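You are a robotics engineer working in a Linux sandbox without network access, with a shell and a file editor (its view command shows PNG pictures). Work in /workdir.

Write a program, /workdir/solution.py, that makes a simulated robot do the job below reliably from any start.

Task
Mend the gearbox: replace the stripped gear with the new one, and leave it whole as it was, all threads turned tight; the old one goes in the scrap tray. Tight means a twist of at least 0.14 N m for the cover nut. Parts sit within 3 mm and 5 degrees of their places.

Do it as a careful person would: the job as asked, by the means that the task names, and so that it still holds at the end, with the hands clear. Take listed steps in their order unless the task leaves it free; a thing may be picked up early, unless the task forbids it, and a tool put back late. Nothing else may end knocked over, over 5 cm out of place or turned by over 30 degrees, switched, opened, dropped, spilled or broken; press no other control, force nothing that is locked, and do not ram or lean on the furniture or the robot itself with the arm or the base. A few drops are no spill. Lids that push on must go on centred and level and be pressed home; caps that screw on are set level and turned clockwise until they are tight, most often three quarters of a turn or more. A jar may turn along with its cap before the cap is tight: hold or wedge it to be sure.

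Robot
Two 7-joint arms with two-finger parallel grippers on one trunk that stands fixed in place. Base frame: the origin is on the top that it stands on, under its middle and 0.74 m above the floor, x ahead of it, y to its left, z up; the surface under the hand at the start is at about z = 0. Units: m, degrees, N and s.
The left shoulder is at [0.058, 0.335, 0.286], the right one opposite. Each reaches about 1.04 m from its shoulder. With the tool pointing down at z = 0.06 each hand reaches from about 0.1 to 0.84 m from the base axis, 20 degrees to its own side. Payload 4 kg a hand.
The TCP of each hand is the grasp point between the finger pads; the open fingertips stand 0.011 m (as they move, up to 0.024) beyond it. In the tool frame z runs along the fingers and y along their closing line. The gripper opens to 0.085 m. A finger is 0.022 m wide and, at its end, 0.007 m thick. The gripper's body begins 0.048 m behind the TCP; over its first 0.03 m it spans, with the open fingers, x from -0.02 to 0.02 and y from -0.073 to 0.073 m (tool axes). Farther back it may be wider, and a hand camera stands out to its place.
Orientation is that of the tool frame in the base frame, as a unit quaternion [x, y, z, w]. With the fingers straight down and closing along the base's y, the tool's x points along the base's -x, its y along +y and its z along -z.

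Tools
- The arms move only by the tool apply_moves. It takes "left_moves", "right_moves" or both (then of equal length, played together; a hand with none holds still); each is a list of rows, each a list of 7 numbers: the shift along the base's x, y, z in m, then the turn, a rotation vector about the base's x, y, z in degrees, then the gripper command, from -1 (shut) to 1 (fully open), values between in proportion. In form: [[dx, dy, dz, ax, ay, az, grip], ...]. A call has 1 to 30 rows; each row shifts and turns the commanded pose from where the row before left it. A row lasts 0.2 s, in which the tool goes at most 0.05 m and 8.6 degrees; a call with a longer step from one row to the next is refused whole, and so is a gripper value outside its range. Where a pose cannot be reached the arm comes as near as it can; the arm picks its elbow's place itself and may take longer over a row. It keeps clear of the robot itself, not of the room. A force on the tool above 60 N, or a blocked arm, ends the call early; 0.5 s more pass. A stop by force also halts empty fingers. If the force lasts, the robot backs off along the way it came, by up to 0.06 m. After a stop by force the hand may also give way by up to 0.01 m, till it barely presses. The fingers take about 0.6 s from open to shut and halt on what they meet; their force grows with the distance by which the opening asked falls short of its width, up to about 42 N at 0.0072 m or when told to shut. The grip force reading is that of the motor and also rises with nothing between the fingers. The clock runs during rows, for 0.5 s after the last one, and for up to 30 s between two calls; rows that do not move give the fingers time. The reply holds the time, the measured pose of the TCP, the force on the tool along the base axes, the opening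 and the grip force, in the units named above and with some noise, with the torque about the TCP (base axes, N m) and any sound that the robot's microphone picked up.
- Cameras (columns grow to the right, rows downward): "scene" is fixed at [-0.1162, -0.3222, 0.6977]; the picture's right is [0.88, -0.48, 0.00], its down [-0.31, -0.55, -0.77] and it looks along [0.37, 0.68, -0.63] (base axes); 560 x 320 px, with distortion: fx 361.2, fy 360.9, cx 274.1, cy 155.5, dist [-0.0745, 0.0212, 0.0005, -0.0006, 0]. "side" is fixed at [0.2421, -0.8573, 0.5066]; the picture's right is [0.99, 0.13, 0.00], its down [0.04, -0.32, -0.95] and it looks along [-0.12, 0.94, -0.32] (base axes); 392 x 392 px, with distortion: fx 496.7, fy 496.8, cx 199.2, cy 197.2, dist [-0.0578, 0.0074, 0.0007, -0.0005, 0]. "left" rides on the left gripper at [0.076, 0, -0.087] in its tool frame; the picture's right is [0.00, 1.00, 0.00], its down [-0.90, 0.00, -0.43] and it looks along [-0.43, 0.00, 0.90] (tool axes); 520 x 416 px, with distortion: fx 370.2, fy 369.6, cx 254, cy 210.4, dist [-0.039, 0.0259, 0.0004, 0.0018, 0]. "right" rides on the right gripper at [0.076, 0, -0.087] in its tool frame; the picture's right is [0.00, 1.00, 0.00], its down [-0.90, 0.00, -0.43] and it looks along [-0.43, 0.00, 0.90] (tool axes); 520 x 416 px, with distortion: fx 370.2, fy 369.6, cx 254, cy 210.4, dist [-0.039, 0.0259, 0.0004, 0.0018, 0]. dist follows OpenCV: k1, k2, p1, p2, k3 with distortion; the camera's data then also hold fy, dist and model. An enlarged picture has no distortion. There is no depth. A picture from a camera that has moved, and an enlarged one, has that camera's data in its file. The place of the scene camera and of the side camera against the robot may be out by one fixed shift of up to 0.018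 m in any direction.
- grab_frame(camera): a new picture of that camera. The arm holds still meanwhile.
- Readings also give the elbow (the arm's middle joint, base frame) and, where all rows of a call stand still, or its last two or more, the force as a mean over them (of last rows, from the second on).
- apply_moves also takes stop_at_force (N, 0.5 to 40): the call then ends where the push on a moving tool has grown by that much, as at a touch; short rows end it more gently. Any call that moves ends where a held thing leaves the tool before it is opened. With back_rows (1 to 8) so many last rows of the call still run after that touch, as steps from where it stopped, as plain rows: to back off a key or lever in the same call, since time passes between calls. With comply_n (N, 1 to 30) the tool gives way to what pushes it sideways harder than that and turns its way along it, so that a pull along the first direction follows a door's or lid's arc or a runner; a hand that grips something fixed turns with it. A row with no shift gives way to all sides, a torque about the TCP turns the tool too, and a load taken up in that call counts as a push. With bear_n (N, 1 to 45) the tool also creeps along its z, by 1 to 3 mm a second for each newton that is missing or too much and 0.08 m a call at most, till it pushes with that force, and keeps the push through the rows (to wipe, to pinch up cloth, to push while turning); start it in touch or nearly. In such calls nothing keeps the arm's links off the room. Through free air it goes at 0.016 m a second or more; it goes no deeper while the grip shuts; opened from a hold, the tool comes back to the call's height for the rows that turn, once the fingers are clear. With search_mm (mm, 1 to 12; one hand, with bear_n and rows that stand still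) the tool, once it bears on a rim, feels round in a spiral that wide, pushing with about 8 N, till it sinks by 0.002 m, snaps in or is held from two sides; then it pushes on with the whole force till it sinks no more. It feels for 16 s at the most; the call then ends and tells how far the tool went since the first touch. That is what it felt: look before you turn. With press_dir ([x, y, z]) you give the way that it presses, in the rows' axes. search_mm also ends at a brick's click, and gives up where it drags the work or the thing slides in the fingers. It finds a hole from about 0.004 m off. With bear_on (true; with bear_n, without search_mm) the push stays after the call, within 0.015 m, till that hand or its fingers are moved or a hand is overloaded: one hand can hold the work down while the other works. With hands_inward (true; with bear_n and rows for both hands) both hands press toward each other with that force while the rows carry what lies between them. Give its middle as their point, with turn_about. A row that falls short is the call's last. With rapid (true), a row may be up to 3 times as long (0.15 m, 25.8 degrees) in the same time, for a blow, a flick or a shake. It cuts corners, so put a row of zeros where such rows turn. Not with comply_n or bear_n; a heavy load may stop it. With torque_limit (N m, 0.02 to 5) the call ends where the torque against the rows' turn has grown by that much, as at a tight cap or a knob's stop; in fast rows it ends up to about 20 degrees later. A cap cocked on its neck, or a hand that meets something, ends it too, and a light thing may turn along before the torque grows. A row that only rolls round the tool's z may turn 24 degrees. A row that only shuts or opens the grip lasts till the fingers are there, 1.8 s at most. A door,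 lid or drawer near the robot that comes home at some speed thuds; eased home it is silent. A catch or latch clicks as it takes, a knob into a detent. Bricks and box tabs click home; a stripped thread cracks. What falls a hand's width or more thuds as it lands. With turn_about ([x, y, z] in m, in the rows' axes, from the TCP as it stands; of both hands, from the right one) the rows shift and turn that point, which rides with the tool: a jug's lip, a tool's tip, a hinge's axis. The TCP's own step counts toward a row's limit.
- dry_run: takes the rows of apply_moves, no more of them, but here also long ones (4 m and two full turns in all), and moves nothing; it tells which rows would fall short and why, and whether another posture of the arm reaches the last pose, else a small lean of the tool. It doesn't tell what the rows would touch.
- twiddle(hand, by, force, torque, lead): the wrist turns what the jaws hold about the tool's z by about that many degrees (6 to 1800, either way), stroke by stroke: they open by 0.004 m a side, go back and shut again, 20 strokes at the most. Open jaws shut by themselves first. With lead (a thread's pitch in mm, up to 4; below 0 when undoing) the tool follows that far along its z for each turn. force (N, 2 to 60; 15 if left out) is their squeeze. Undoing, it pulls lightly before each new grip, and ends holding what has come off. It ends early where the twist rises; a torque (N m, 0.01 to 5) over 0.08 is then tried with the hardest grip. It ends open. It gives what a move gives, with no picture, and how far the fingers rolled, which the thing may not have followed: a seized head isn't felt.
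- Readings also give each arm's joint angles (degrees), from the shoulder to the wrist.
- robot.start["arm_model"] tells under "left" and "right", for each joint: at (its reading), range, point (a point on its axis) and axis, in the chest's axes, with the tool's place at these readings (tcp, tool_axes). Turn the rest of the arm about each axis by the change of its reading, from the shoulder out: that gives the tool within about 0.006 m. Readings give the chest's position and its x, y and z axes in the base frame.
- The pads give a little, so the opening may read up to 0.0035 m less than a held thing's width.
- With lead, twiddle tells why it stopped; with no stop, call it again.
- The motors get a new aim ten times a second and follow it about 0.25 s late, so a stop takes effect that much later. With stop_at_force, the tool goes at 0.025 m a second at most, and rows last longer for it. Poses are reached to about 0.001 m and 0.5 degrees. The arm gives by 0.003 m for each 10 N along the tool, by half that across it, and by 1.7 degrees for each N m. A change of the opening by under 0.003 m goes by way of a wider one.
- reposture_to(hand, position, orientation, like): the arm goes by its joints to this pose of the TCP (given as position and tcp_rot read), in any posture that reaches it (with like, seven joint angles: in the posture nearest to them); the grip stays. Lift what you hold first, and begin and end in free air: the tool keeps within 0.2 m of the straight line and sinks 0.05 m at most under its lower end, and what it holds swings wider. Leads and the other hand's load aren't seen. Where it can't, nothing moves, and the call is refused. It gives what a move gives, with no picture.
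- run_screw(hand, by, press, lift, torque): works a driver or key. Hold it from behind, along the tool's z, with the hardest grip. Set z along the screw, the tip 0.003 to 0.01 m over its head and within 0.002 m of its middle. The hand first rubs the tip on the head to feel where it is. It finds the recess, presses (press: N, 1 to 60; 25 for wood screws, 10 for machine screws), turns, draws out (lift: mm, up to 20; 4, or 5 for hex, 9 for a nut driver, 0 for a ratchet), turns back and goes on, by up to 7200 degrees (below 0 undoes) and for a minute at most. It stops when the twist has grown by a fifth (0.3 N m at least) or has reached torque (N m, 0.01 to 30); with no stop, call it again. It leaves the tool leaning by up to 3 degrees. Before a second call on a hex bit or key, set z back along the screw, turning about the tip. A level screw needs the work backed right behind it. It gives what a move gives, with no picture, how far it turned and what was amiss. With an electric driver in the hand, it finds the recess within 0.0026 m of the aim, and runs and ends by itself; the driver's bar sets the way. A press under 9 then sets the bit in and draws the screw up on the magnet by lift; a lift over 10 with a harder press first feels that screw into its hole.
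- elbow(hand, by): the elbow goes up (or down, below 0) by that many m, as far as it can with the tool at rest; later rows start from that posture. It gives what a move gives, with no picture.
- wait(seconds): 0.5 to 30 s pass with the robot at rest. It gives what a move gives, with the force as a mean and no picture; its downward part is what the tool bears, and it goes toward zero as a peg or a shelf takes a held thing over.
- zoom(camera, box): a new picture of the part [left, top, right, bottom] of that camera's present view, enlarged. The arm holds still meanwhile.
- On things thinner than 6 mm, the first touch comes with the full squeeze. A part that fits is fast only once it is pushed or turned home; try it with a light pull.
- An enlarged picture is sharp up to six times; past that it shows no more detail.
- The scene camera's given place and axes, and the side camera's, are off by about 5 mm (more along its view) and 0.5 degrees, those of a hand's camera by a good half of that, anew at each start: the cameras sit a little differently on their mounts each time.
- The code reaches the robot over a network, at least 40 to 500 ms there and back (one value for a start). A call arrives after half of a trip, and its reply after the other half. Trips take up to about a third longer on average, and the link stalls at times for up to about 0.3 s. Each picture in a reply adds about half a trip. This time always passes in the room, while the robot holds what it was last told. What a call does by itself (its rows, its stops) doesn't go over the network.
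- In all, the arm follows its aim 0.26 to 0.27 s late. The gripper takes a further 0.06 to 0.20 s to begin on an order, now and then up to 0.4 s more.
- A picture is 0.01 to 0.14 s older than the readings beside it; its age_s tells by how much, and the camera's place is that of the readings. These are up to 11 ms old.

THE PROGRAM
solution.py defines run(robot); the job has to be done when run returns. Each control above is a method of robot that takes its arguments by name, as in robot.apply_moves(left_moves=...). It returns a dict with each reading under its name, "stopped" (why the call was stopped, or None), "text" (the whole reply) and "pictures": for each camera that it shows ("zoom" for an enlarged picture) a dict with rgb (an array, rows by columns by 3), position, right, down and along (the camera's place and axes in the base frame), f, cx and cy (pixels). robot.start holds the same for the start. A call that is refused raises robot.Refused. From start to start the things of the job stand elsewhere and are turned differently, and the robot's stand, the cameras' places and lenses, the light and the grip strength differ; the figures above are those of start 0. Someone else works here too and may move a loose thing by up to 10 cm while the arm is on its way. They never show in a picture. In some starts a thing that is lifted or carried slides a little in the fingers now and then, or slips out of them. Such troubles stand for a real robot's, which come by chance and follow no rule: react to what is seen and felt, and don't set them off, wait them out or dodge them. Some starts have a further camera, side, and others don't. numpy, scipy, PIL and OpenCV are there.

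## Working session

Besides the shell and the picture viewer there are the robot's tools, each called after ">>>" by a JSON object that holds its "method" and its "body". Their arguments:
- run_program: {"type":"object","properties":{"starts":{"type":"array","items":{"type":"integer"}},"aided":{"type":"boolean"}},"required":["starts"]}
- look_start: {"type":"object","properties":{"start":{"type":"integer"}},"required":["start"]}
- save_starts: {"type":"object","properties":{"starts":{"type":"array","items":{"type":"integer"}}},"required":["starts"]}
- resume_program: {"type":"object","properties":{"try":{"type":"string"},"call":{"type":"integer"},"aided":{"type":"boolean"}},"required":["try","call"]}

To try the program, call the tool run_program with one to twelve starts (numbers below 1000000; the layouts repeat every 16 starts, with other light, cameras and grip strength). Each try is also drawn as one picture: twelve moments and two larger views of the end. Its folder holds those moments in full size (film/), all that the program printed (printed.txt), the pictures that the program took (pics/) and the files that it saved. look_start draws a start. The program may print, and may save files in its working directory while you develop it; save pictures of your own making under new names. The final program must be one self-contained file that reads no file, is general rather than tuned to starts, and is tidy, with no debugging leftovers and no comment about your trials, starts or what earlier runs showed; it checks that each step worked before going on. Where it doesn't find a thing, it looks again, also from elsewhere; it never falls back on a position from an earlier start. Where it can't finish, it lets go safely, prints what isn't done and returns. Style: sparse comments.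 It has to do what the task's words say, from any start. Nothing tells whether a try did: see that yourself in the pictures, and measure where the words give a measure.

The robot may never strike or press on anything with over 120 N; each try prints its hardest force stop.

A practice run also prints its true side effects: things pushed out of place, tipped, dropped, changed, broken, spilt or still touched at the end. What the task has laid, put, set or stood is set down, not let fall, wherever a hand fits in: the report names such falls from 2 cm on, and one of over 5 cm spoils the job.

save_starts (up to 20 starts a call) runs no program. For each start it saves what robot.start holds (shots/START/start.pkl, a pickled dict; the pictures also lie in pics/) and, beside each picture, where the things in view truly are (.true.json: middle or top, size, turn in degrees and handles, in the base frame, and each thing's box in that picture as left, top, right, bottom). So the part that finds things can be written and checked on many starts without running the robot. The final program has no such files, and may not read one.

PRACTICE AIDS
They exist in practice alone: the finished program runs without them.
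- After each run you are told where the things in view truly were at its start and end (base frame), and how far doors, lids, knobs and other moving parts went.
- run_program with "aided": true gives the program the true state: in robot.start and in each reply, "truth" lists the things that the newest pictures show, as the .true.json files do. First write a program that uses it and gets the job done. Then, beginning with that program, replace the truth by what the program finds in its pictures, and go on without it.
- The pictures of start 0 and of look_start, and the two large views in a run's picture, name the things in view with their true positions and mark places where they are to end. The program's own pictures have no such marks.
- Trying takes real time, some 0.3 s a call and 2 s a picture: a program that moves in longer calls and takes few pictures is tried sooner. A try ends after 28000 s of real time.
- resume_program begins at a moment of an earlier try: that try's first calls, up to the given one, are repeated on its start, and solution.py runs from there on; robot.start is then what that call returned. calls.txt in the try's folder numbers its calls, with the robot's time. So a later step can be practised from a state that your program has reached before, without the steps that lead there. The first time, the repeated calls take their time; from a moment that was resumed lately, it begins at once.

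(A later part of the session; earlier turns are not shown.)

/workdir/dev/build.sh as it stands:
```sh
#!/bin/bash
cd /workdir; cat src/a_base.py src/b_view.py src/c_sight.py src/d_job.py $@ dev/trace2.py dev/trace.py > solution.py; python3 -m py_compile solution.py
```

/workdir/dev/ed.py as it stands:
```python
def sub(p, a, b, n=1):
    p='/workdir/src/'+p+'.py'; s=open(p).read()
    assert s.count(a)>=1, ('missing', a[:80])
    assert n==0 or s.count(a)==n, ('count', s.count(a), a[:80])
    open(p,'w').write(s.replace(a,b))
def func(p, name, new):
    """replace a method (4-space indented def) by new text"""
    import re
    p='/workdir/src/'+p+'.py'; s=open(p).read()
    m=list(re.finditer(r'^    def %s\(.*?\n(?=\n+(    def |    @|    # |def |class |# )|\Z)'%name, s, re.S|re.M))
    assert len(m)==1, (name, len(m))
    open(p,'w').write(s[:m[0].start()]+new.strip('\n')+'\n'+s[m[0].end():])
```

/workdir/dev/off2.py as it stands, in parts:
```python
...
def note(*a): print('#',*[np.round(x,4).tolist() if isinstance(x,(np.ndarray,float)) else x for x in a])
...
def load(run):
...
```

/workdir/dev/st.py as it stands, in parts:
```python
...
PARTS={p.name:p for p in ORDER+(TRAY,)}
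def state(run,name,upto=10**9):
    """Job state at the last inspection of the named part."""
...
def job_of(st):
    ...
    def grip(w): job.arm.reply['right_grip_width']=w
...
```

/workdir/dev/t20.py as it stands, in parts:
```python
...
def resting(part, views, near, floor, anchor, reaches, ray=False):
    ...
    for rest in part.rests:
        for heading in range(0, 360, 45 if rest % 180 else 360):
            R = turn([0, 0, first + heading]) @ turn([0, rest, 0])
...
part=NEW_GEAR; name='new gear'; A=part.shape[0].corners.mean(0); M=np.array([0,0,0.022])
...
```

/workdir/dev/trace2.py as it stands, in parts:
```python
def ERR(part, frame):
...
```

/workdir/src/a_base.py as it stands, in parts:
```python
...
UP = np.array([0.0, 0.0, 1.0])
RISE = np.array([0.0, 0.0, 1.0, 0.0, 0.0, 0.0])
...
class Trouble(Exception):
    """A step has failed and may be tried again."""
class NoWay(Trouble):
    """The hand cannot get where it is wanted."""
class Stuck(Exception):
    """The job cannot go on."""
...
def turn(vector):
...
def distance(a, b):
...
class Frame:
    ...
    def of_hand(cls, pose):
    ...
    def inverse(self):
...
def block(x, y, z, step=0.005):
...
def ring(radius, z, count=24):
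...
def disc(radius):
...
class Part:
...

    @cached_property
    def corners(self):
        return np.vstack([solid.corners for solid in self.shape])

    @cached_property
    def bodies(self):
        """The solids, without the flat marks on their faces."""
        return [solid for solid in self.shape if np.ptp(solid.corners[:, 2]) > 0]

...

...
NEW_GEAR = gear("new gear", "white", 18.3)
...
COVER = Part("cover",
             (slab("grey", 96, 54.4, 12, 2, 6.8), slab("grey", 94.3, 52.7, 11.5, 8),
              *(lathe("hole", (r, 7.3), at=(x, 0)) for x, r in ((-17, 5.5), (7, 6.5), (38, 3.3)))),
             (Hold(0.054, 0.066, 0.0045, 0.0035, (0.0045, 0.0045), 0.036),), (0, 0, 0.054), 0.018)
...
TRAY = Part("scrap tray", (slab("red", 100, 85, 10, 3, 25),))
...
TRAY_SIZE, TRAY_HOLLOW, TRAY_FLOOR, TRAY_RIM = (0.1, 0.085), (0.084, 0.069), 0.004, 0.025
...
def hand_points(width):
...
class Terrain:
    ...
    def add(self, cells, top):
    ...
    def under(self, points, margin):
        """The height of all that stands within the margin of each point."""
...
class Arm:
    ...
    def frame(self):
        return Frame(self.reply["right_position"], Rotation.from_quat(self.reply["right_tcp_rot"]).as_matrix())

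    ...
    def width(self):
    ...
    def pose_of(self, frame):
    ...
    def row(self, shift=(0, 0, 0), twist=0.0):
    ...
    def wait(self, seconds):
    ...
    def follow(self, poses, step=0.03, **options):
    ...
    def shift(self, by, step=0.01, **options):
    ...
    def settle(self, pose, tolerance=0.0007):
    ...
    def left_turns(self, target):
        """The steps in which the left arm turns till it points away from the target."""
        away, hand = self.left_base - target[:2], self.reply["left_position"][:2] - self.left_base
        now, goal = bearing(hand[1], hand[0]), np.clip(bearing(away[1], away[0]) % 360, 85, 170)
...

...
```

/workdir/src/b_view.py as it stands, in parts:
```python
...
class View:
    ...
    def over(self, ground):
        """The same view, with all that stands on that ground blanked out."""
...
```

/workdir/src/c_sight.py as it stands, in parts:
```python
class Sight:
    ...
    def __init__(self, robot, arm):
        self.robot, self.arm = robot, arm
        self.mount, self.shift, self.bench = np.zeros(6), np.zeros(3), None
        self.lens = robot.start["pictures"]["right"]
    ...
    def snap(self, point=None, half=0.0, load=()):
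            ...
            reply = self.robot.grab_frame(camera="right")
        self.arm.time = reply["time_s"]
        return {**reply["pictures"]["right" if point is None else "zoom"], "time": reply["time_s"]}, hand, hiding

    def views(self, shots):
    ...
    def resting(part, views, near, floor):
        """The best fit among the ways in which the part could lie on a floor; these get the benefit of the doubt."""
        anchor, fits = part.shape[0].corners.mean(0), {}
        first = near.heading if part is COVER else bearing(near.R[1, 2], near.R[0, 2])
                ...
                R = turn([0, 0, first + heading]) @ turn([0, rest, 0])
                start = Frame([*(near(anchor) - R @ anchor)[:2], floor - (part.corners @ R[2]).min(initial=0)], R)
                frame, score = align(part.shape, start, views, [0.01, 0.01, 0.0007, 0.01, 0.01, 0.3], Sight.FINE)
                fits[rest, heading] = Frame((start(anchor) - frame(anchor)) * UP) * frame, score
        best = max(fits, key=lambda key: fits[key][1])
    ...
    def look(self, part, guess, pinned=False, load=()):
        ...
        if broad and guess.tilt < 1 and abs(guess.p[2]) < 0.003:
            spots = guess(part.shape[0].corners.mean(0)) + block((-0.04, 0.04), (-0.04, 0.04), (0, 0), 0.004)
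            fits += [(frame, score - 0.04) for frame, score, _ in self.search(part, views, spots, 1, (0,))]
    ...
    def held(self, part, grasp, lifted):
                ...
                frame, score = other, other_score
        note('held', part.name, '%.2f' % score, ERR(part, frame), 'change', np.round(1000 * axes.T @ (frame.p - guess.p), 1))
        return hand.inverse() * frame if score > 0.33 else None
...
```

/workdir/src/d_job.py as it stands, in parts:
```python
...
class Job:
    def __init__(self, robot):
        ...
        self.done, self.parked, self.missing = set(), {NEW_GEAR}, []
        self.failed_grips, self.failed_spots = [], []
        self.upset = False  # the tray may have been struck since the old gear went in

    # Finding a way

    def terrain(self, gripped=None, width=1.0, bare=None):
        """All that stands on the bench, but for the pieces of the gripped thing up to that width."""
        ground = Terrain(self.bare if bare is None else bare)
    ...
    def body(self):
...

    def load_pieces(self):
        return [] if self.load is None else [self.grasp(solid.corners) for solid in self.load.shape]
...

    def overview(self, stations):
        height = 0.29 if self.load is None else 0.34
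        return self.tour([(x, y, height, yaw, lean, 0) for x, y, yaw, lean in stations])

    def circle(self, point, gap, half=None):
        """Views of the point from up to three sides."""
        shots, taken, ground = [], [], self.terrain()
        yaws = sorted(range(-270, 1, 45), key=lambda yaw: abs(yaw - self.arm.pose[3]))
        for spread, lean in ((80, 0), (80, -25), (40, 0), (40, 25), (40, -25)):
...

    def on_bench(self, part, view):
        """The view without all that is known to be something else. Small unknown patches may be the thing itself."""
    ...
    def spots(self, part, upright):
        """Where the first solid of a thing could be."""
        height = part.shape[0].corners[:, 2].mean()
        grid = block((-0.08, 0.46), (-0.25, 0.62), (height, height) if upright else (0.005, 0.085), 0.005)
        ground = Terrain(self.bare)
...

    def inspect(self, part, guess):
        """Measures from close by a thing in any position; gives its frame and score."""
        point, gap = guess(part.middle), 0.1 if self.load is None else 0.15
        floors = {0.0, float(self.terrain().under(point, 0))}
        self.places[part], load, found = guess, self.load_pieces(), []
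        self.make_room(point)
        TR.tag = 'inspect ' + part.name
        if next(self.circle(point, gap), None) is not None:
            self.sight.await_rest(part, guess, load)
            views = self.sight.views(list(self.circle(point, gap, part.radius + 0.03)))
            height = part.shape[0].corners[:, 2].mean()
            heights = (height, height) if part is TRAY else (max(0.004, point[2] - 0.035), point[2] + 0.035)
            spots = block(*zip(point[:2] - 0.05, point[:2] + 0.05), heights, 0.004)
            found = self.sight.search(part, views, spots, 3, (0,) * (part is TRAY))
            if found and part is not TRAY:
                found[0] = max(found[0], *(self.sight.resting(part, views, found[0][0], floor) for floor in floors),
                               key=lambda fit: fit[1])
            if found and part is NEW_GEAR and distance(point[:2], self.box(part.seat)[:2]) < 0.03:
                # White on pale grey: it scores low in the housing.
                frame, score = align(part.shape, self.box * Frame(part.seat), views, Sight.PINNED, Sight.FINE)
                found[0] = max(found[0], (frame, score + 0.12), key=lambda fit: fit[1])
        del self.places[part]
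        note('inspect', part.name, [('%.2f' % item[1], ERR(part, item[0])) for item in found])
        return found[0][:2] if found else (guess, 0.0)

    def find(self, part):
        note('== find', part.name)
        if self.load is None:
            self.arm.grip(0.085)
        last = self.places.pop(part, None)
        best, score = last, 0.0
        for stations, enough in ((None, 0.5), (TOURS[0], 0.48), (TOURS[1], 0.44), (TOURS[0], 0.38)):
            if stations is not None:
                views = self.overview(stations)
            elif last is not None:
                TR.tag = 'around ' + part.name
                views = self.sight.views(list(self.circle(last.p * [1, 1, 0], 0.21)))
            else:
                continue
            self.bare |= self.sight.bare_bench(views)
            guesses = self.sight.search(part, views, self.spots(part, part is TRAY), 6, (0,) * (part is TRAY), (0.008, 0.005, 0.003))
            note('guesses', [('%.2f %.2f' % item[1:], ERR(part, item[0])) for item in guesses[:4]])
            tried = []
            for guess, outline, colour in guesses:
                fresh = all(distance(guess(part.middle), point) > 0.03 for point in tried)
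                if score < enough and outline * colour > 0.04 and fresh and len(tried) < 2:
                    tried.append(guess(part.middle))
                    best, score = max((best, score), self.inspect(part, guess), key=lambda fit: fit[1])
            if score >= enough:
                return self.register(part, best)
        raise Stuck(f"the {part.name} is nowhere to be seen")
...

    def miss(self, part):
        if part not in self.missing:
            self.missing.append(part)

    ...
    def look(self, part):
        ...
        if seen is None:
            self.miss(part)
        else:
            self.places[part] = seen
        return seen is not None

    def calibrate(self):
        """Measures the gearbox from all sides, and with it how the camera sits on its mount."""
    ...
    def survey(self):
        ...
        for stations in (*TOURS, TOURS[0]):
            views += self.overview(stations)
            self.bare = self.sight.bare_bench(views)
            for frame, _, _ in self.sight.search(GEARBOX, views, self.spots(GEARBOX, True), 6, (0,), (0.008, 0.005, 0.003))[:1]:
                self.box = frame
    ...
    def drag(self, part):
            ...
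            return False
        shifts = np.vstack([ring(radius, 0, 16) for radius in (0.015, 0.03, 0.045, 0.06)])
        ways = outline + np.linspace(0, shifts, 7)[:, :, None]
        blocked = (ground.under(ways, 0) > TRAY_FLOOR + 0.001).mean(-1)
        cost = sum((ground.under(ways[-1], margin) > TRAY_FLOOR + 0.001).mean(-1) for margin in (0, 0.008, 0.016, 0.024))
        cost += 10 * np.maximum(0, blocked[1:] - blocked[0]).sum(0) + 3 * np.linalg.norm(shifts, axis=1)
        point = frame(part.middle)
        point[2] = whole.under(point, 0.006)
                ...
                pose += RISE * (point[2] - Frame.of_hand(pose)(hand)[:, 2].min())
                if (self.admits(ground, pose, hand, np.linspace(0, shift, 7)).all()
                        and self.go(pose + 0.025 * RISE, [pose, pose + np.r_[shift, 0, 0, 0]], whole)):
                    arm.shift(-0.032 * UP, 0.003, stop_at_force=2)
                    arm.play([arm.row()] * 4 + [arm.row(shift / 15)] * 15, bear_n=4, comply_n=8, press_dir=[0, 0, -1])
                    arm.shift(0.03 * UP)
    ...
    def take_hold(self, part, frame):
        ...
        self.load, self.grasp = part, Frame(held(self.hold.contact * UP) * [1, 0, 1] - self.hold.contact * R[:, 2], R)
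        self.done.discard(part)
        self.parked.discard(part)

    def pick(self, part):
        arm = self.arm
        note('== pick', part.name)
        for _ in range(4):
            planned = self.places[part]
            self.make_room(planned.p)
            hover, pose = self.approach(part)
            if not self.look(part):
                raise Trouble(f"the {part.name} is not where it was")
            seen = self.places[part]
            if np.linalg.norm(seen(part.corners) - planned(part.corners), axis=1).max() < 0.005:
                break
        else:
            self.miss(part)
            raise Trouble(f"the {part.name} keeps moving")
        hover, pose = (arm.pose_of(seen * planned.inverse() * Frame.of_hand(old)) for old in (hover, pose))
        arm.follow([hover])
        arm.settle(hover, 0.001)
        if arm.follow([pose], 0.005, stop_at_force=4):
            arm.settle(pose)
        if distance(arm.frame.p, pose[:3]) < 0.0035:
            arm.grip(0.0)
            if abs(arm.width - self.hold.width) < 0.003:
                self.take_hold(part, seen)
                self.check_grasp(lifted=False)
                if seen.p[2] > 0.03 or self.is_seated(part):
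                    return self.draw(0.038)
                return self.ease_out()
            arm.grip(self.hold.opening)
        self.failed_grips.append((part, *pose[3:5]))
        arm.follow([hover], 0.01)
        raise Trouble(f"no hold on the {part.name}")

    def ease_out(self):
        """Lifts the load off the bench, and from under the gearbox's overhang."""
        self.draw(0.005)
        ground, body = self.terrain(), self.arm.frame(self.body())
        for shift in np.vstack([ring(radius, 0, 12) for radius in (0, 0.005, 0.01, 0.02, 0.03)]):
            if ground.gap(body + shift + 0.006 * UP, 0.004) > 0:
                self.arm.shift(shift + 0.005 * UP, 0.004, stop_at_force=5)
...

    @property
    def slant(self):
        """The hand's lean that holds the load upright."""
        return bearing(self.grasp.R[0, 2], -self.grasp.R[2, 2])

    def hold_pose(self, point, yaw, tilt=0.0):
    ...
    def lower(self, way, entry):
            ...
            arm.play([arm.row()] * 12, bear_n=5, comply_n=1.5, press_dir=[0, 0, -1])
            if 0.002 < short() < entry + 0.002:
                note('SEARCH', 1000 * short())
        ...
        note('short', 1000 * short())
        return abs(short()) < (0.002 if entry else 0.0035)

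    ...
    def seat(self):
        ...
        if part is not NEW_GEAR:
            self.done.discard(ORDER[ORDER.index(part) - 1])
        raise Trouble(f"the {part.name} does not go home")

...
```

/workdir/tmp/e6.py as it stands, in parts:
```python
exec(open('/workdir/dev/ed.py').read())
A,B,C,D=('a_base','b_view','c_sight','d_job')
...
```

```bash
cd /workdir; cat > /tmp/e.py <<'E'
exec(open('/workdir/dev/ed.py').read())
sub('c_sight','''        self.arm.time = reply["time_s"]
        return {**reply["pictures"]["right" if point is None else "zoom"], "time": reply["time_s"]}, hand, hiding
''','''        self.time = reply["time_s"]
        return {**reply["pictures"]["right" if point is None else "zoom"], "time": self.time}, hand, hiding
''')
sub('c_sight',"self.mount, self.shift, self.bench = np.zeros(6), np.zeros(3), None","self.mount, self.shift, self.bench, self.time = np.zeros(6), np.zeros(3), None, 0.0")
sub('c_sight',"anchor, fits = part.shape[0].corners.mean(0), {}","middle, fits = part.middle, {}")
sub('c_sight',"for heading in range(0, 360, 45 if rest % 180 else 360):","for heading in range(0, 360, 45 if rest % 180 else 180 if part is COVER else 360):")
sub('c_sight',"(near(anchor) - R @ anchor)","(near(middle) - R @ middle)")
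sub('c_sight',"Frame((start(anchor) - frame(anchor)) * UP)","Frame((start(middle) - frame(middle)) * UP)")
func('c_sight','lying','''
    def lying(self, part, view, ground, spots):
        """The place and score of a thing that rests on the open bench, from one view."""
        guesses = sorted(poses_by_colour(part.shape, [view.over(ground)], spots, 3, part.rests), key=lambda guess: -guess[1])
        frames = [frame for frame, colour in guesses if colour > 0.2]
        others = [frame for frame in frames if distance(frame(part.middle), frames[0](part.middle)) > 0.03]
        fits = [(None, 0.0)]
        for frame in frames[:1] + others[:1]:
            if fits[-1][1] < 0.4:
                fits.append(self.resting(part, [view], frame, 0.0))
        return max(fits, key=lambda fit: fit[1])
''')
func('c_sight','await_rest','''
    def watch(self, part, frame, ground, load):
        """Waits till a thing has stopped rolling; gives its place, and its velocity if it still creeps along."""
        for _ in range(10):
            views = self.close_up(part, frame, 0.06, load)
            self.arm.wait(1.5)
            views += self.close_up(part, frame, 0.06, load)
            spots = frame(part.middle) * [1, 1, 0] + block((-0.07, 0.07), (-0.07, 0.07), (part.level,) * 2, 0.004)
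            seen, score = self.lying(part, views[1], ground, spots)
            note('watch', '%.2f' % score, seen and ERR(part, seen))
            if score < 0.33:
                break
            (before, then), (after, now) = (align(part.shape, seen, [view], [0.01, 0.01, 0, 0, 0, 0.02], self.FINE) for view in views)
            velocity = (after(part.middle) - before(part.middle)) / (views[1].time - views[0].time)
            note('velocity', 1000 * velocity, '%.2f %.2f' % (then, now))
            if then > 0.85 * now:
                return (seen, velocity) if np.linalg.norm(velocity) > 0.0005 else (frame, None)
            frame = seen
        return frame, None
''')
sub('c_sight','''        note('held', part.name''','''        if (guess.p - frame.p)[2] < 0.0015:
            frame = Frame((guess.p - frame.p) * UP) * frame
        note('held', part.name''')
sub('a_base','''    @cached_property
    def radius(self):''','''    @cached_property
    def level(self):
        """The height of the first solid, by which the thing is sought."""
        return float(self.shape[0].corners[:, 2].mean())

    @cached_property
    def radius(self):''')
sub('c_sight',"guess(part.shape[0].corners.mean(0)) + block","guess(part.level * UP) + block")

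sub('d_job','''        self.failed_grips, self.failed_spots = [], []
''','''        self.failed_grips, self.failed_spots = [], []
        self.tracks = {}  # of things that creep over the bench: place, time and velocity
''')
sub('d_job','''    def terrain(self, gripped=None, width=1.0, bare=None):
        """All that stands on the bench, but for the pieces of the gripped thing up to that width."""''','''    def terrain(self, gripped=None, width=1.0, bare=None):
        """All that stands on the bench, but for the pieces of the gripped thing up to that width."""''')
func('d_job','tour','''
    def overview(self, stations):
        height = 0.29 if self.load is None else 0.34
        for x, y, yaw, lean in stations:
            if self.go((x, y, height, yaw, lean, 0)):
                TR.tag = 'tour'
                yield self.sight.snap(load=self.load_pieces())
''')
s=open('/workdir/src/d_job.py').read()
old=s[s.index('''    def overview(self, stations):
        height = 0.29 if self.load is None else 0.34
        return self.tour'''):s.index('    def circle(')]
sub('d_job',old,'')
sub('d_job',"views += self.overview(stations)","views += self.sight.views(list(self.overview(stations)))")
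func('d_job','on_bench','''
    def open_bench(self, part):
        """All that is known not to be the part. Small unknown patches may be the part itself."""
        return self.terrain(part, bare=cv2.morphologyEx(np.uint8(self.bare), cv2.MORPH_CLOSE, disc(15)) > 0)
''')
sub('d_job','''        height = part.shape[0].corners[:, 2].mean()
        grid = block((-0.08, 0.46), (-0.25, 0.62), (height, height) if upright else (0.005, 0.085), 0.005)''','''        grid = block((-0.08, 0.46), (-0.25, 0.62), (part.level,) * 2 if upright else (0.005, 0.085), 0.005)''')
func('d_job','inspect','''
    def inspect(self, part, guess):
        """Measures from close by a thing in any position; gives its frame, its score and its track, if any."""
        gap, ground = 0.1 if self.load is None else 0.15, self.open_bench(part)
        floors = {0.0, float(self.terrain().under(guess(part.middle), 0))}
        self.places[part], found = guess, (guess, 0.0, None)
        self.make_room(guess.p)
        TR.tag = 'inspect ' + part.name
        if next(self.circle(guess(part.middle), gap), None) is not None:
            guess, velocity = self.sight.watch(part, guess, ground, self.load_pieces())
            if velocity is None:
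                found = *self.measure(part, guess, gap, floors), None
            else:
                found = self.trail(part, guess, gap, velocity)
        del self.places[part]
        note('inspect', part.name, '%.2f' % found[1], ERR(part, found[0]))
        return found

    def measure(self, part, guess, gap, floors):
        point = guess(part.middle)
        views = self.sight.views(list(self.circle(point, gap, part.radius + 0.03)))
        heights = (part.level,) * 2 if part is TRAY else (max(0.004, point[2] - 0.035), point[2] + 0.035)
        spots = block(*zip(point[:2] - 0.05, point[:2] + 0.05), heights, 0.004)
        fits = [fit[:2] for fit in self.sight.search(part, views, spots, 3, (0,) * (part is TRAY))[:1]]
        if fits and part is not TRAY:
            fits += [self.sight.resting(part, views, fits[0][0], floor) for floor in floors]
        if fits and part is NEW_GEAR and distance(point[:2], self.box(part.seat)[:2]) < 0.03:
            # White on pale grey: it scores low in the housing.
            frame, score = align(part.shape, self.box * Frame(part.seat), views, Sight.PINNED, Sight.FINE)
            fits.append((frame, score + 0.12))
        return max(fits, key=lambda fit: fit[1], default=(guess, 0.0))

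    def trail(self, part, guess, gap, velocity):
        """Measures a creeping thing; the views are shifted along with it."""
        since = self.time
        views = self.sight.views(list(islice(self.circle(guess(part.middle) + 6 * velocity, gap, part.radius + 0.04), 2)))
        for view in views:
            view.given = Frame(velocity * (since - view.time)) * view.given
        frame, score = self.sight.resting(part, views, guess, 0.0)
        return frame, score + 0.05, (frame, since, velocity)

    def guesses(self, part, shots):
        """Where the part may be: first as each picture comes in, and then from all of them together."""
        views = []
        for shot in shots:
            views += self.sight.views([shot])
            self.bare |= self.sight.bare_bench(views[-1:])
            frame, score = self.sight.lying(part, views[-1], self.open_bench(part), self.spots(part, True))
            note('lying', '%.2f' % score, frame and ERR(part, frame))
            if score > 0.33:
                yield frame
        found = self.sight.search(part, views, self.spots(part, part is TRAY), 6, (0,) * (part is TRAY), Sight.COARSE)
        note('guesses', [('%.2f %.2f' % item[1:], ERR(part, item[0])) for item in found[:4]])
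        yield from [frame for frame, outline, colour in found[:3] if outline * colour > 0.04]
''')
func('d_job','find','''
    def find(self, part):
        note('== find', part.name)
        if self.load is None:
            self.arm.grip(0.085)
        last = self.places.pop(part, None)
        best, tried = (last, 0.0, None), []
        TR.tag = 'around ' + part.name
        rounds = ((self.circle(last.p * [1, 1, 0], 0.21) if last else (), 0.5), (self.overview(TOURS[0]), 0.48),
                  (self.overview(TOURS[1]), 0.44), (self.overview(TOURS[0]), 0.38))
        for shots, enough in rounds:
            if enough < 0.4:
                tried.clear()
            for guess in self.guesses(part, shots):
                if all(distance(guess(part.middle), point) > 0.025 for point in tried):
                    tried.append(guess(part.middle))
                    best = max(best, self.inspect(part, guess), key=lambda fit: fit[1])
                if best[1] >= enough:
                    break
            if best[1] >= enough:
                if best[2]:
                    self.tracks[part] = best[2]
                return self.register(part, best[0])
        raise Stuck(f"the {part.name} is nowhere to be seen")
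''')
sub('d_job',"(0.008, 0.005, 0.003))[:1]","Sight.COARSE)[:1]")
sub('d_job','''    def miss(self, part):
''','''    def miss(self, part):
        self.tracks.pop(part, None)
''')
sub('d_job','''    def load_pieces(self):''','''    @property
    def time(self):
        return max(self.arm.reply["time_s"], self.sight.time)

    def load_pieces(self):''')
sub('d_job','''    def calibrate(self):''','''    def foresee(self, part, time):
        """The part's place at that time."""
        if part in self.tracks:
            frame, since, velocity = self.tracks[part]
            self.places[part] = Frame(velocity * (time - since)) * frame
        return self.places[part]

    def look_before(self, part, time):
        """Looks at the part; one that creeps, twice and just before that time."""
        if part not in self.tracks:
            return self.look(part)
        for lead in (7, 4.5):
            self.arm.wait(float(np.clip(time - lead - self.time, 0.5, 20)))
            self.foresee(part, self.time + 0.3)
            if not self.look(part):
                return False
            seen, (before, since, _) = self.places[part], self.tracks[part]
            self.tracks[part] = seen, self.time, (seen(part.middle) - before(part.middle)) * [1, 1, 0] / (self.time - since)
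            note('track', 1000 * self.tracks[part][2], 'early by', time - self.time)
        return True

    def calibrate(self):''')
sub('d_job','''        self.miss(part)
        if self.drag(part):
            raise''','''        creeping = part in self.tracks
        self.miss(part)
        if not creeping and self.drag(part):
            raise''')
func('d_job','pick','''
    def pick(self, part):
        arm = self.arm
        note('== pick', part.name)
        for _ in range(4):
            self.make_room(self.places[part].p)
            meeting = self.time + 19
            planned = self.foresee(part, meeting)
            hover, pose = self.approach(part)
            if not self.look_before(part, meeting):
                raise Trouble(f"the {part.name} is not where it was")
            seen = self.foresee(part, self.time + 4.5)
            if np.linalg.norm(seen(part.corners) - planned(part.corners), axis=1).max() < (0.011 if part in self.tracks else 0.005):
                break
        else:
            self.miss(part)
            raise Trouble(f"the {part.name} keeps moving")
        hover = arm.pose_of(seen * planned.inverse() * Frame.of_hand(hover))
        arm.follow([hover])
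        arm.settle(hover, 0.001)
        seen = self.foresee(part, self.time + 2.6)
        pose = arm.pose_of(seen * planned.inverse() * Frame.of_hand(pose))
        if arm.follow([pose], 0.005, stop_at_force=4) and part not in self.tracks:
            arm.settle(pose)
        if distance(arm.frame.p, pose[:3]) < 0.0035:
            arm.grip(0.0)
            if abs(arm.width - self.hold.width) < 0.003:
                self.take_hold(part, seen)
                self.check_grasp(lifted=False)
                if seen.p[2] > 0.03 or self.is_seated(part):
                    return self.draw(0.038)
                return self.ease_out()
            arm.grip(self.hold.opening)
        self.failed_grips.append((part, *pose[3:5]))
        arm.follow([hover], 0.01)
        if part in self.tracks:
            self.miss(part)
        raise Trouble(f"no hold on the {part.name}")
''')
sub('d_job','''        self.done.discard(part)
        self.parked.discard(part)
''','''        self.done.discard(part)
        self.parked.discard(part)
        self.tracks.pop(part, None)
''')
# drag
sub('d_job','''        shifts = np.vstack([ring(radius, 0, 16) for radius in (0.015, 0.03, 0.045, 0.06)])
        ways = outline + np.linspace(0, shifts, 7)[:, :, None]
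        blocked = (ground.under(ways, 0) > TRAY_FLOOR + 0.001).mean(-1)
        cost = sum((ground.under(ways[-1], margin) > TRAY_FLOOR + 0.001).mean(-1) for margin in (0, 0.008, 0.016, 0.024))
        cost += 10 * np.maximum(0, blocked[1:] - blocked[0]).sum(0) + 3 * np.linalg.norm(shifts, axis=1)
''','''        shifts = np.vstack([ring(radius, 0) for radius in np.arange(0.015, 0.14, 0.015)])
        ways = outline + np.linspace(0, shifts, 13)[:, :, None]
        blocked = (ground.under(ways, 0) > TRAY_FLOOR + 0.001).mean(-1)
        cost = 20 * np.maximum(0, blocked[1:] - blocked[0]).max(0) + 4 * np.linalg.norm(shifts, axis=1)
        poses = [self.grip_pose(frame, part.holds[0], angles) + 0.002 * RISE for awkward, angles in self.grips(part) if awkward < 0.9]
        for spare in (0, 0.006, 0.012):
            opened = hand_points(part.holds[0].opening + spare)
            cost += 0.5 * ~np.any([self.admits(ground, pose, opened, shifts) for pose in poses], 0)
''')
sub('d_job',"np.linspace(0, shift, 7)).all()\n                        and self.go(pose + 0.025","np.linspace(0, shift, 13)).all()\n                        and self.go(pose + 0.025")
sub('d_job',"[arm.row(shift / 15)] * 15, bear_n","[arm.row(shift / 25)] * 25, bear_n")
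# seating
sub('d_job',"if 0.002 < short() < entry + 0.002:","if max(0.0025, entry / 2) < short() < entry + 0.0025:")
sub('d_job',"return abs(short()) < (0.002 if entry else 0.0035)","return -0.004 < short() < (0.0028 if entry else 0.0035)")
sub('d_job','''            self.done.discard(ORDER[ORDER.index(part) - 1])
        raise Trouble(f"the {part.name} does not go home")''','''            self.done.discard(ORDER[ORDER.index(part) - 1])
        raise NoWay(f"the {part.name} does not go home")''')
E
python3 /tmp/e.py && cat > dev/t21.py <<'E'
exec(open('/workdir/dev/st.py').read().rsplit("\nif __name__",1)[0])
import pickle
sts=pickle.load(open('tmp/states.pkl','rb'))
if len(sts)<8:
    sts.append(state('runs/040_start46','cover',193)); sts.append(state('runs/040_start45','cover',160)); sts.append(state('runs/040_start52','cover',192)); pickle.dump(sts,open('tmp/states.pkl','wb'))
for st in sts:
    job=job_of(st); part=PARTS[st['part']]; f=job.places[part]; t=time.time()
    job.arm.shift=lambda *a,**k: True; job.arm.play=lambda *a,**k: True
    for i in range(3):
        try: h,p=job.approach(part); print(st['run'][5:],part.name,'grip',np.round(p,3),'%.1fs'%(time.time()-t)); break
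        except Trouble as e: print(st['run'][5:],e,np.round(f(part.middle),3),'->',np.round(job.places[part](part.middle),3),'%.1fs'%(time.time()-t))
E
python3 dev/t21.py
```

```text
runs/040_start46 cover 0.3 err [23.3, -17.8, 0.0] t0/0 [0.252 0.133 0.005]
runs/040_start45 cover 0.75 err [-0.2, -0.2, 0.0] t1/0 [0.096 0.191 0.005]
runs/040_start52 cover 0.74 err [-0.5, -1.4, 0.0] t0/0 [0.199 0.072 0.005]
035_start16 stripped gear grip [ 1.44000e-01  2.09000e-01  8.50000e-02 -2.65304e+02  5.00000e+00
  1.69980e+01] 3.8s
035_start21 stripped gear grip [ 1.4800e-01  1.7400e-01  3.9000e-02 -1.0306e+02 -5.0000e+00  0.0000e+00] 2.9s
035_start27 nut grip [ 1.40000e-01  2.16000e-01  9.00000e-02 -1.94977e+02 -9.10000e-01
 -1.40700e+00] 1.0s
035_start29 the spindle had to be drawn into the open [0.271 0.119 0.012] -> [0.271 0.134 0.012] 2.7s
035_start29 the spindle had to be drawn into the open [0.271 0.119 0.012] -> [0.271 0.149 0.012] 5.5s
035_start29 the spindle had to be drawn into the open [0.271 0.119 0.012] -> [0.271 0.164 0.012] 8.9s
035_start31 the cover had to be drawn into the open [ 0.213 -0.007  0.019] -> [0.213 0.008 0.019] 1.0s
035_start31 the cover had to be drawn into the open [ 0.213 -0.007  0.019] -> [ 0.202 -0.002  0.019] 2.4s
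035_start31 the cover had to be drawn into the open [ 0.213 -0.007  0.019] -> [0.213 0.008 0.019] 3.8s
035_start36 nut grip [ 2.09e-01  1.19e-01  2.60e-02 -2.25e+02  0.00e+00  0.00e+00] 1.4s
035_start41 cover grip [ 2.33000e-01 -5.40000e-02  2.10000e-02 -2.59531e+02  0.00000e+00
  0.00000e+00] 0.6s
040_start46 cover grip [0.252 0.133 0.021 9.022 0.    0.   ] 0.6s
040_start45 the cover had to be drawn into the open [0.096 0.191 0.005] -> [0.051 0.191 0.005] 1.2s
040_start45 cover grip [ 5.10000e-02  1.91000e-01  2.10000e-02 -2.67667e+02  0.00000e+00
  0.00000e+00] 1.7s
040_start52 the cover had to be drawn into the open [0.199 0.072 0.005] -> [ 0.199 -0.033  0.005] 1.2s
040_start52 cover grip [ 1.9900e-01 -3.3000e-02  2.1000e-02 -2.6978e+02  0.0000e+00  0.0000e+00] 1.7s
```

```bash
cd /workdir; cat > /tmp/e.py <<'E'
exec(open('/workdir/dev/ed.py').read())
sub('d_job','''        cost = 20 * np.maximum(0, blocked[1:] - blocked[0]).max(0) + 4 * np.linalg.norm(shifts, axis=1)
''','''        cost = 20 * np.maximum(0, blocked[1:] - blocked[0]).max(0) + 4 * np.linalg.norm(shifts, axis=1)
        cost += sum((ground.under(ways[-1], margin) > TRAY_FLOOR + 0.001).mean(-1) for margin in (0, 0.008, 0.016, 0.024))
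''')
sub('d_job','''            fits += [self.sight.resting(part, views, fits[0][0], floor) for floor in floors]
''','''            fits += [self.sight.resting(part, views, fits[0][0], floor) for floor in floors]
        if part is not TRAY and (not fits or distance(fits[0][0](part.middle), point) > 0.004):
            fits.append(self.sight.resting(part, views, guess, 0.0))
''')
E
python3 /tmp/e.py; python3 - <<'E'
exec(open('/workdir/dev/st.py').read().rsplit("\nif __name__",1)[0])
sts=pickle.load(open('tmp/states.pkl','rb'))
for st in sts:
    if st['run'].endswith('46'):
        st['places']['cover']=(np.array([0.236,0.138,0]),turn([0,0,98]))
pickle.dump(sts,open('tmp/states.pkl','wb'))
E
sed -i 's/np.round(p,3)/np.round(p,3).tolist()/' dev/t21.py; python3 dev/t21.py
```

```text
035_start16 stripped gear grip [0.144, 0.209, 0.085, -265.304, 5.0, 16.998] 3.2s
035_start21 stripped gear grip [0.148, 0.174, 0.039, -103.06, -5.0, 0.0] 3.3s
035_start27 nut grip [0.14, 0.216, 0.09, -194.977, -0.91, -1.407] 1.1s
035_start29 the spindle had to be drawn into the open [0.271 0.119 0.012] -> [0.241 0.119 0.012] 2.9s
035_start29 spindle grip [0.244, 0.127, 0.029, -110.13, 15.0, -0.0] 5.2s
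035_start31 the cover had to be drawn into the open [ 0.213 -0.007  0.019] -> [ 0.209 -0.021  0.019] 1.0s
035_start31 the cover had to be drawn into the open [ 0.213 -0.007  0.019] -> [ 0.205 -0.036  0.019] 1.9s
035_start31 the cover had to be drawn into the open [ 0.213 -0.007  0.019] -> [ 0.193 -0.079  0.019] 2.9s
035_start36 nut grip [0.209, 0.119, 0.026, -225.0, 0.0, 0.0] 1.0s
035_start41 cover grip [0.233, -0.054, 0.021, -259.531, 0.0, 0.0] 0.4s
040_start46 the cover had to be drawn into the open [0.236 0.138 0.005] -> [0.213 0.051 0.005] 1.1s
040_start46 cover grip [0.213, 0.051, 0.021, -262.0, 0.0, 0.0] 1.6s
040_start45 the cover had to be drawn into the open [0.096 0.191 0.005] -> [0.052 0.202 0.005] 1.1s
040_start45 cover grip [0.052, 0.202, 0.021, -267.667, 0.0, 0.0] 1.6s
040_start52 the cover had to be drawn into the open [0.199 0.072 0.005] -> [ 0.199 -0.033  0.005] 1.1s
040_start52 cover grip [0.199, -0.033, 0.021, -269.78, 0.0, 0.0] 1.5s
```

```bash
cd /workdir; cat > dev/x5.py <<'E'

def topple(self, rng):
    arm, part = self.arm, NEW_GEAR
    home = self.places[part]
    if self.load is None: self.pick(part)
    ground = self.terrain()
    for k in range(300):
        a = rng.uniform(0, 6.28); xy = home.p + rng.uniform(0.03, 0.1) * np.array([np.cos(a), np.sin(a), 0])
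        if ground.under(xy, 0.026) > 0 or xy[0] < 0.03: continue
        lean = 80 if rng.random() < 0.25 and k < 150 else 28; yaw = rng.uniform(-290, 70)
        pose = np.r_[xy + [0, 0, 0.05], yaw, lean + self.slant, 0]
        pose[2] += 0.003 - Frame.of_hand(pose)(self.body())[:, 2].min()
        if pose[2] < 0.075 and self.go(pose): break
    arm.grip(0.04); self.load = None; self.places[part] = home; self.parked.add(part)
    note('TOPPLED', arm.pose); arm.shift(0.06 * UP, 0.02); self.miss(part)

def work(self):
    self.survey()
    rng = np.random.default_rng(int(1e4 * TR.start['right_position'][0] + 1e5 * TR.start['left_position'][0]) + 11)
    while self.missing: self.step()
    for k in range(3):
        topple(self, rng); t0 = self.time; troubles = []
        for _ in range(14):
            try:
                self.check_load()
                if self.missing: self.find(self.missing[0]); continue
                self.take(NEW_GEAR)
                ok = abs(self.slant) <= 27
                self.park(NEW_GEAR)
                if ok and not self.missing: break
            except Trouble as trouble:
                note('TROUBLE', trouble); troubles.append(str(trouble)); self.back_off(trouble)
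        else:
            print('cycle failed', troubles); return
        print('cycle ok %.0f s' % (self.time - t0), troubles)
Job.work = work
E
dev/build.sh dev/x5.py
```

```text
(no output)
```

>>> {"method": "run_program", "body": {"starts": [43,44,45,47,50,52], "aided": true}}

```text
start 43: the program ran to its end; ended at 15 s after 6 calls; force stops 0; side effects: none; picture: runs/041_start43/film.png
truly, at the start (base frame, m): new gear middle [0.081, 0.05, 0.024], turned -161.0 degrees; clutch spindle middle [0.16, 0.173, 0.057], turned -90.0 degrees; gear cover middle [0.16, 0.19, 0.058], turned -90.0 degrees; cover nut middle [0.16, 0.228, 0.069], turned -90.0 degrees; stripped gear middle [0.16, 0.197, 0.046], turned -90.0 degrees; scrap tray top [0.196, 0.071, 0.004], turned -80.0 degrees; gearbox leaflet middle [0.362, 0.207, 0.133], turned -89.0 degrees; scrap tray middle [0.196, 0.071, 0.013], turned -80.0 degrees; former cheek middle [0.213, -0.192, 0.02], turned -88.0 degrees
truly, at the end (base frame, m): new gear middle [0.081, 0.05, 0.024], turned -161.0 degrees; clutch spindle middle [0.16, 0.173, 0.057], turned -90.0 degrees; gear cover middle [0.16, 0.19, 0.058], turned -90.0 degrees; cover nut middle [0.16, 0.228, 0.069], turned -90.0 degrees; stripped gear middle [0.16, 0.197, 0.046], turned -90.0 degrees; scrap tray top [0.196, 0.071, 0.004], turned -80.0 degrees; scrap tray middle [0.196, 0.071, 0.013], turned -80.0 degrees; gearbox leaflet middle [0.362, 0.207, 0.133], turned -89.0 degrees; former cheek middle [0.213, -0.192, 0.02], turned -88.0 degrees; former cheek middle [0.125, -0.192, 0.02], turned -90.0 degrees; cheek rest middle [0.125, -0.192, 0.009], turned -90.0 degrees; former cheek middle [0.037, -0.192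, 0.02], turned -92.0 degrees; gear block middle [0.17, 0.335, 0.009], turned -90.0 degrees
Traceback (most recent call last):
  File "solution.py", line 1844, in run
    try: _run(TR)
         ~~~~^^^^
  File "solution.py", line 1749, in run
    job.work()
    ~~~~~~~~^^
  File "solution.py", line 1771, in work
    self.survey()
    ~~~~~~~~~~~^^
  File "solution.py", line 1117, in survey
    views += self.sight.views(list(self.overview(stations)))
                              ~~~~^^^^^^^^^^^^^^^^^^^^^^^^^
  File "solution.py", line 923, in overview
    yield self.sight.snap(load=self.load_pieces())
          ~~~~~~~~~~~~~~~^^^^^^^^^^^^^^^^^^^^^^^^^
  File "solution.py", line 678, in snap
    self.time = reply["time_s"]
                ~~~~~^^^^^^^^^^
KeyError: 'time_s'

sim 14 s, real 13 s, 6 calls

start 44: the program ran to its end; ended at 15 s after 6 calls; force stops 0; side effects: none; picture: runs/041_start44/film.png
truly, at the start (base frame, m): new gear middle [0.264, 0.421, 0.024], turned 65.0 degrees; clutch spindle middle [0.16, 0.173, 0.057], turned -90.0 degrees; gear cover middle [0.16, 0.19, 0.058], turned -90.0 degrees; cover nut middle [0.16, 0.228, 0.069], turned -90.0 degrees; stripped gear middle [0.16, 0.197, 0.046], turned -90.0 degrees; scrap tray top [0.189, 0.03, 0.004], turned -87.0 degrees; gearbox leaflet middle [0.354, 0.138, 0.133], turned -92.0 degrees; scrap tray middle [0.189, 0.03, 0.013], turned -87.0 degrees; former cheek middle [0.213, -0.192, 0.02], turned -88.0 degrees; gear block middle [0.17, 0.335, 0.009], turned -90.0 degrees
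truly, at the end (base frame, m): new gear middle [0.264, 0.421, 0.024], turned 65.0 degrees; clutch spindle middle [0.16, 0.173, 0.057], turned -90.0 degrees; gear cover middle [0.16, 0.19, 0.058], turned -90.0 degrees; cover nut middle [0.16, 0.228, 0.069], turned -90.0 degrees; stripped gear middle [0.16, 0.197, 0.046], turned -90.0 degrees; scrap tray top [0.189, 0.03, 0.004], turned -87.0 degrees; gearbox leaflet middle [0.354, 0.138, 0.133], turned -92.0 degrees; scrap tray middle [0.189, 0.03, 0.013], turned -87.0 degrees; former cheek middle [0.213, -0.192, 0.02], turned -88.0 degrees; former cheek middle [0.125, -0.192, 0.02], turned -90.0 degrees; cheek rest middle [0.125, -0.192, 0.009], turned -90.0 degrees; former cheek middle [0.037, -0.192, 0.02], turned -92.0 degrees; gear block middle [0.17, 0.335, 0.009], turned -90.0 degrees
Traceback (most recent call last):
  File "solution.py", line 1844, in run
    try: _run(TR)
         ~~~~^^^^
  File "solution.py", line 1749, in run
    job.work()
    ~~~~~~~~^^
  File "solution.py", line 1771, in work
    self.survey()
    ~~~~~~~~~~~^^
  File "solution.py", line 1117, in survey
    views += self.sight.views(list(self.overview(stations)))
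                              ~~~~^^^^^^^^^^^^^^^^^^^^^^^^^
  File "solution.py", line 923, in overview
    yield self.sight.snap(load=self.load_pieces())
          ~~~~~~~~~~~~~~~^^^^^^^^^^^^^^^^^^^^^^^^^
  File "solution.py", line 678, in snap
    self.time = reply["time_s"]
                ~~~~~^^^^^^^^^^
KeyError: 'time_s'

sim 14 s, real 12 s, 6 calls

start 45: the program ran to its end; ended at 15 s after 6 calls; force stops 0; side effects: none; picture: runs/041_start45/film.png
truly, at the start (base frame, m): new gear middle [0.245, 0.164, 0.024], turned -144.0 degrees; clutch spindle middle [0.16, 0.173, 0.057], turned -90.0 degrees; gear cover middle [0.16, 0.19, 0.058], turned -90.0 degrees; cover nut middle [0.16, 0.228, 0.069], turned -90.0 degrees; scrap tray top [0.169, 0.017, 0.004], turned -91.0 degrees; gearbox leaflet middle [0.384, 0.19, 0.133], turned -90.0 degrees; scrap tray middle [0.169, 0.017, 0.013], turned -91.0 degrees; former cheek middle [0.213, -0.192, 0.02], turned -88.0 degrees
truly, at the end (base frame, m): new gear middle [0.245, 0.164, 0.024], turned -144.0 degrees; clutch spindle middle [0.16, 0.173, 0.057], turned -90.0 degrees; gear cover middle [0.16, 0.19, 0.058], turned -90.0 degrees; cover nut middle [0.16, 0.228, 0.069], turned -90.0 degrees; stripped gear middle [0.16, 0.197, 0.046], turned -90.0 degrees; scrap tray top [0.169, 0.017, 0.004], turned -91.0 degrees; scrap tray middle [0.169, 0.017, 0.013], turned -91.0 degrees; gearbox leaflet middle [0.384, 0.19, 0.133], turned -90.0 degrees; former cheek middle [0.213, -0.192, 0.02], turned -88.0 degrees; former cheek middle [0.125, -0.192, 0.02], turned -90.0 degrees; cheek rest middle [0.125, -0.192, 0.009], turned -90.0 degrees; former cheek middle [0.037, -0.192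, 0.02], turned -92.0 degrees; gear block middle [0.17, 0.335, 0.009], turned -90.0 degrees
Traceback (most recent call last):
  File "solution.py", line 1844, in run
    try: _run(TR)
         ~~~~^^^^
  File "solution.py", line 1749, in run
    job.work()
    ~~~~~~~~^^
  File "solution.py", line 1771, in work
    self.survey()
    ~~~~~~~~~~~^^
  File "solution.py", line 1117, in survey
    views += self.sight.views(list(self.overview(stations)))
                              ~~~~^^^^^^^^^^^^^^^^^^^^^^^^^
  File "solution.py", line 923, in overview
    yield self.sight.snap(load=self.load_pieces())
          ~~~~~~~~~~~~~~~^^^^^^^^^^^^^^^^^^^^^^^^^
  File "solution.py", line 678, in snap
    self.time = reply["time_s"]
                ~~~~~^^^^^^^^^^
KeyError: 'time_s'

sim 14 s, real 12 s, 6 calls

start 47: the program ran to its end; ended at 15 s after 6 calls; force stops 0; side effects: none; picture: runs/041_start47/film.png
truly, at the start (base frame, m): new gear middle [0.06, 0.141, 0.024], turned 34.0 degrees; clutch spindle middle [0.16, 0.173, 0.057], turned -90.0 degrees; gear cover middle [0.16, 0.19, 0.058], turned -90.0 degrees; cover nut middle [0.16, 0.228, 0.069], turned -90.0 degrees; stripped gear middle [0.16, 0.197, 0.046], turned -90.0 degrees; gearbox leaflet middle [0.362, 0.169, 0.133], turned -96.0 degrees; scrap tray middle [0.13, 0.023, 0.013], turned -67.0 degrees; former cheek middle [0.213, -0.192, 0.02], turned -88.0 degrees
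truly, at the end (base frame, m): new gear middle [0.06, 0.141, 0.024], turned 34.0 degrees; clutch spindle middle [0.16, 0.173, 0.057], turned -90.0 degrees; gear cover middle [0.16, 0.19, 0.058], turned -90.0 degrees; cover nut middle [0.16, 0.228, 0.069], turned -90.0 degrees; stripped gear middle [0.16, 0.197, 0.046], turned -90.0 degrees; scrap tray top [0.13, 0.023, 0.004], turned -67.0 degrees; gearbox leaflet middle [0.362, 0.169, 0.133], turned -96.0 degrees; scrap tray middle [0.13, 0.023, 0.013], turned -67.0 degrees; former cheek middle [0.213, -0.192, 0.02], turned -88.0 degrees; former cheek middle [0.125, -0.192, 0.02], turned -90.0 degrees; cheek rest middle [0.125, -0.192, 0.009], turned -90.0 degrees; former cheek middle [0.037, -0.192, 0.02], turned -92.0 degrees; gear block middle [0.17, 0.335, 0.009], turned -90.0 degrees
Traceback (most recent call last):
  File "solution.py", line 1844, in run
    try: _run(TR)
         ~~~~^^^^
  File "solution.py", line 1749, in run
    job.work()
    ~~~~~~~~^^
  File "solution.py", line 1771, in work
    self.survey()
    ~~~~~~~~~~~^^
  File "solution.py", line 1117, in survey
    views += self.sight.views(list(self.overview(stations)))
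                              ~~~~^^^^^^^^^^^^^^^^^^^^^^^^^
  File "solution.py", line 923, in overview
    yield self.sight.snap(load=self.load_pieces())
          ~~~~~~~~~~~~~~~^^^^^^^^^^^^^^^^^^^^^^^^^
  File "solution.py", line 678, in snap
    self.time = reply["time_s"]
                ~~~~~^^^^^^^^^^
KeyError: 'time_s'

sim 15 s, real 11 s, 6 calls

start 50: the program ran to its end; ended at 16 s after 6 calls; force stops 0; side effects: none; picture: runs/041_start50/film.png
truly, at the start (base frame, m): new gear middle [0.241, 0.186, 0.024], turned 70.0 degrees; clutch spindle middle [0.16, 0.173, 0.057], turned -90.0 degrees; gear cover middle [0.16, 0.19, 0.058], turned -90.0 degrees; cover nut middle [0.16, 0.228, 0.069], turned -90.0 degrees; stripped gear middle [0.16, 0.197, 0.046], turned -90.0 degrees; gearbox leaflet middle [0.391, 0.178, 0.133], turned -90.0 degrees; former cheek middle [0.213, -0.192, 0.02], turned -88.0 degrees; former cheek middle [0.125, -0.192, 0.02], turned -90.0 degrees; cheek rest middle [0.125, -0.192, 0.009], turned -90.0 degrees; coil former leaflet middle [0.384, -0.36, 0.133], turned -90.0 degrees
truly, at the end (base frame, m): new gear middle [0.241, 0.186, 0.024], turned 70.0 degrees; clutch spindle middle [0.16, 0.173, 0.057], turned -90.0 degrees; gear cover middle [0.16, 0.19, 0.058], turned -90.0 degrees; cover nut middle [0.16, 0.228, 0.069], turned -90.0 degrees; stripped gear middle [0.16, 0.197, 0.046], turned -90.0 degrees; gearbox leaflet middle [0.391, 0.178, 0.133], turned -90.0 degrees; former cheek middle [0.213, -0.192, 0.02], turned -88.0 degrees; former cheek middle [0.125, -0.192, 0.02], turned -90.0 degrees; scrap tray middle [0.044, 0.172, 0.013], turned -12.0 degrees; cheek rest middle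 [0.125, -0.192, 0.009], turned -90.0 degrees; former cheek middle [0.037, -0.192, 0.02], turned -92.0 degrees; gear block middle [0.17, 0.335, 0.009], turned -90.0 degrees
Traceback (most recent call last):
  File "solution.py", line 1844, in run
    try: _run(TR)
         ~~~~^^^^
  File "solution.py", line 1749, in run
    job.work()
    ~~~~~~~~^^
  File "solution.py", line 1771, in work
    self.survey()
    ~~~~~~~~~~~^^
  File "solution.py", line 1117, in survey
    views += self.sight.views(list(self.overview(stations)))
                              ~~~~^^^^^^^^^^^^^^^^^^^^^^^^^
  File "solution.py", line 923, in overview
    yield self.sight.snap(load=self.load_pieces())
          ~~~~~~~~~~~~~~~^^^^^^^^^^^^^^^^^^^^^^^^^
  File "solution.py", line 678, in snap
    self.time = reply["time_s"]
                ~~~~~^^^^^^^^^^
KeyError: 'time_s'

sim 15 s, real 12 s, 6 calls

start 52: the program ran to its end; ended at 16 s after 6 calls; force stops 0; side effects: none; picture: runs/041_start52/film.png
truly, at the start (base frame, m): new gear middle [0.05, 0.146, 0.024], turned -16.0 degrees; clutch spindle middle [0.16, 0.173, 0.057], turned -90.0 degrees; gear cover middle [0.16, 0.19, 0.058], turned -90.0 degrees; cover nut middle [0.16, 0.228, 0.069], turned -90.0 degrees; stripped gear middle [0.16, 0.197, 0.046], turned -90.0 degrees; scrap tray top [0.123, 0.037, 0.004], turned -91.0 degrees; gearbox leaflet middle [0.36, 0.206, 0.133], turned -85.0 degrees; gear block middle [0.17, 0.335, 0.009], turned -90.0 degrees; scrap tray middle [0.123, 0.037, 0.013], turned -91.0 degrees; former cheek middle [0.213, -0.192, 0.02], turned -88.0 degrees
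truly, at the end (base frame, m): new gear middle [0.05, 0.146, 0.024], turned -16.0 degrees; clutch spindle middle [0.16, 0.173, 0.057], turned -90.0 degrees; gear cover middle [0.16, 0.19, 0.058], turned -90.0 degrees; cover nut middle [0.16, 0.228, 0.069], turned -90.0 degrees; stripped gear middle [0.16, 0.197, 0.046], turned -90.0 degrees; scrap tray top [0.123, 0.037, 0.004], turned -91.0 degrees; scrap tray middle [0.123, 0.037, 0.013], turned -91.0 degrees; gearbox leaflet middle [0.36, 0.206, 0.133], turned -85.0 degrees; former cheek middle [0.213, -0.192, 0.02], turned -88.0 degrees; former cheek middle [0.125, -0.192, 0.02], turned -90.0 degrees; cheek rest middle [0.125, -0.192, 0.009], turned -90.0 degrees; former cheek middle [0.037, -0.192, 0.02], turned -92.0 degrees; gear block middle [0.17, 0.335, 0.009], turned -90.0 degrees
Traceback (most recent call last):
  File "solution.py", line 1844, in run
    try: _run(TR)
         ~~~~^^^^
  File "solution.py", line 1749, in run
    job.work()
    ~~~~~~~~^^
  File "solution.py", line 1771, in work
    self.survey()
    ~~~~~~~~~~~^^
  File "solution.py", line 1117, in survey
    views += self.sight.views(list(self.overview(stations)))
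                              ~~~~^^^^^^^^^^^^^^^^^^^^^^^^^
  File "solution.py", line 923, in overview
    yield self.sight.snap(load=self.load_pieces())
          ~~~~~~~~~~~~~~~^^^^^^^^^^^^^^^^^^^^^^^^^
  File "solution.py", line 678, in snap
    self.time = reply["time_s"]
                ~~~~~^^^^^^^^^^
KeyError: 'time_s'

sim 16 s, real 14 s, 6 calls
```

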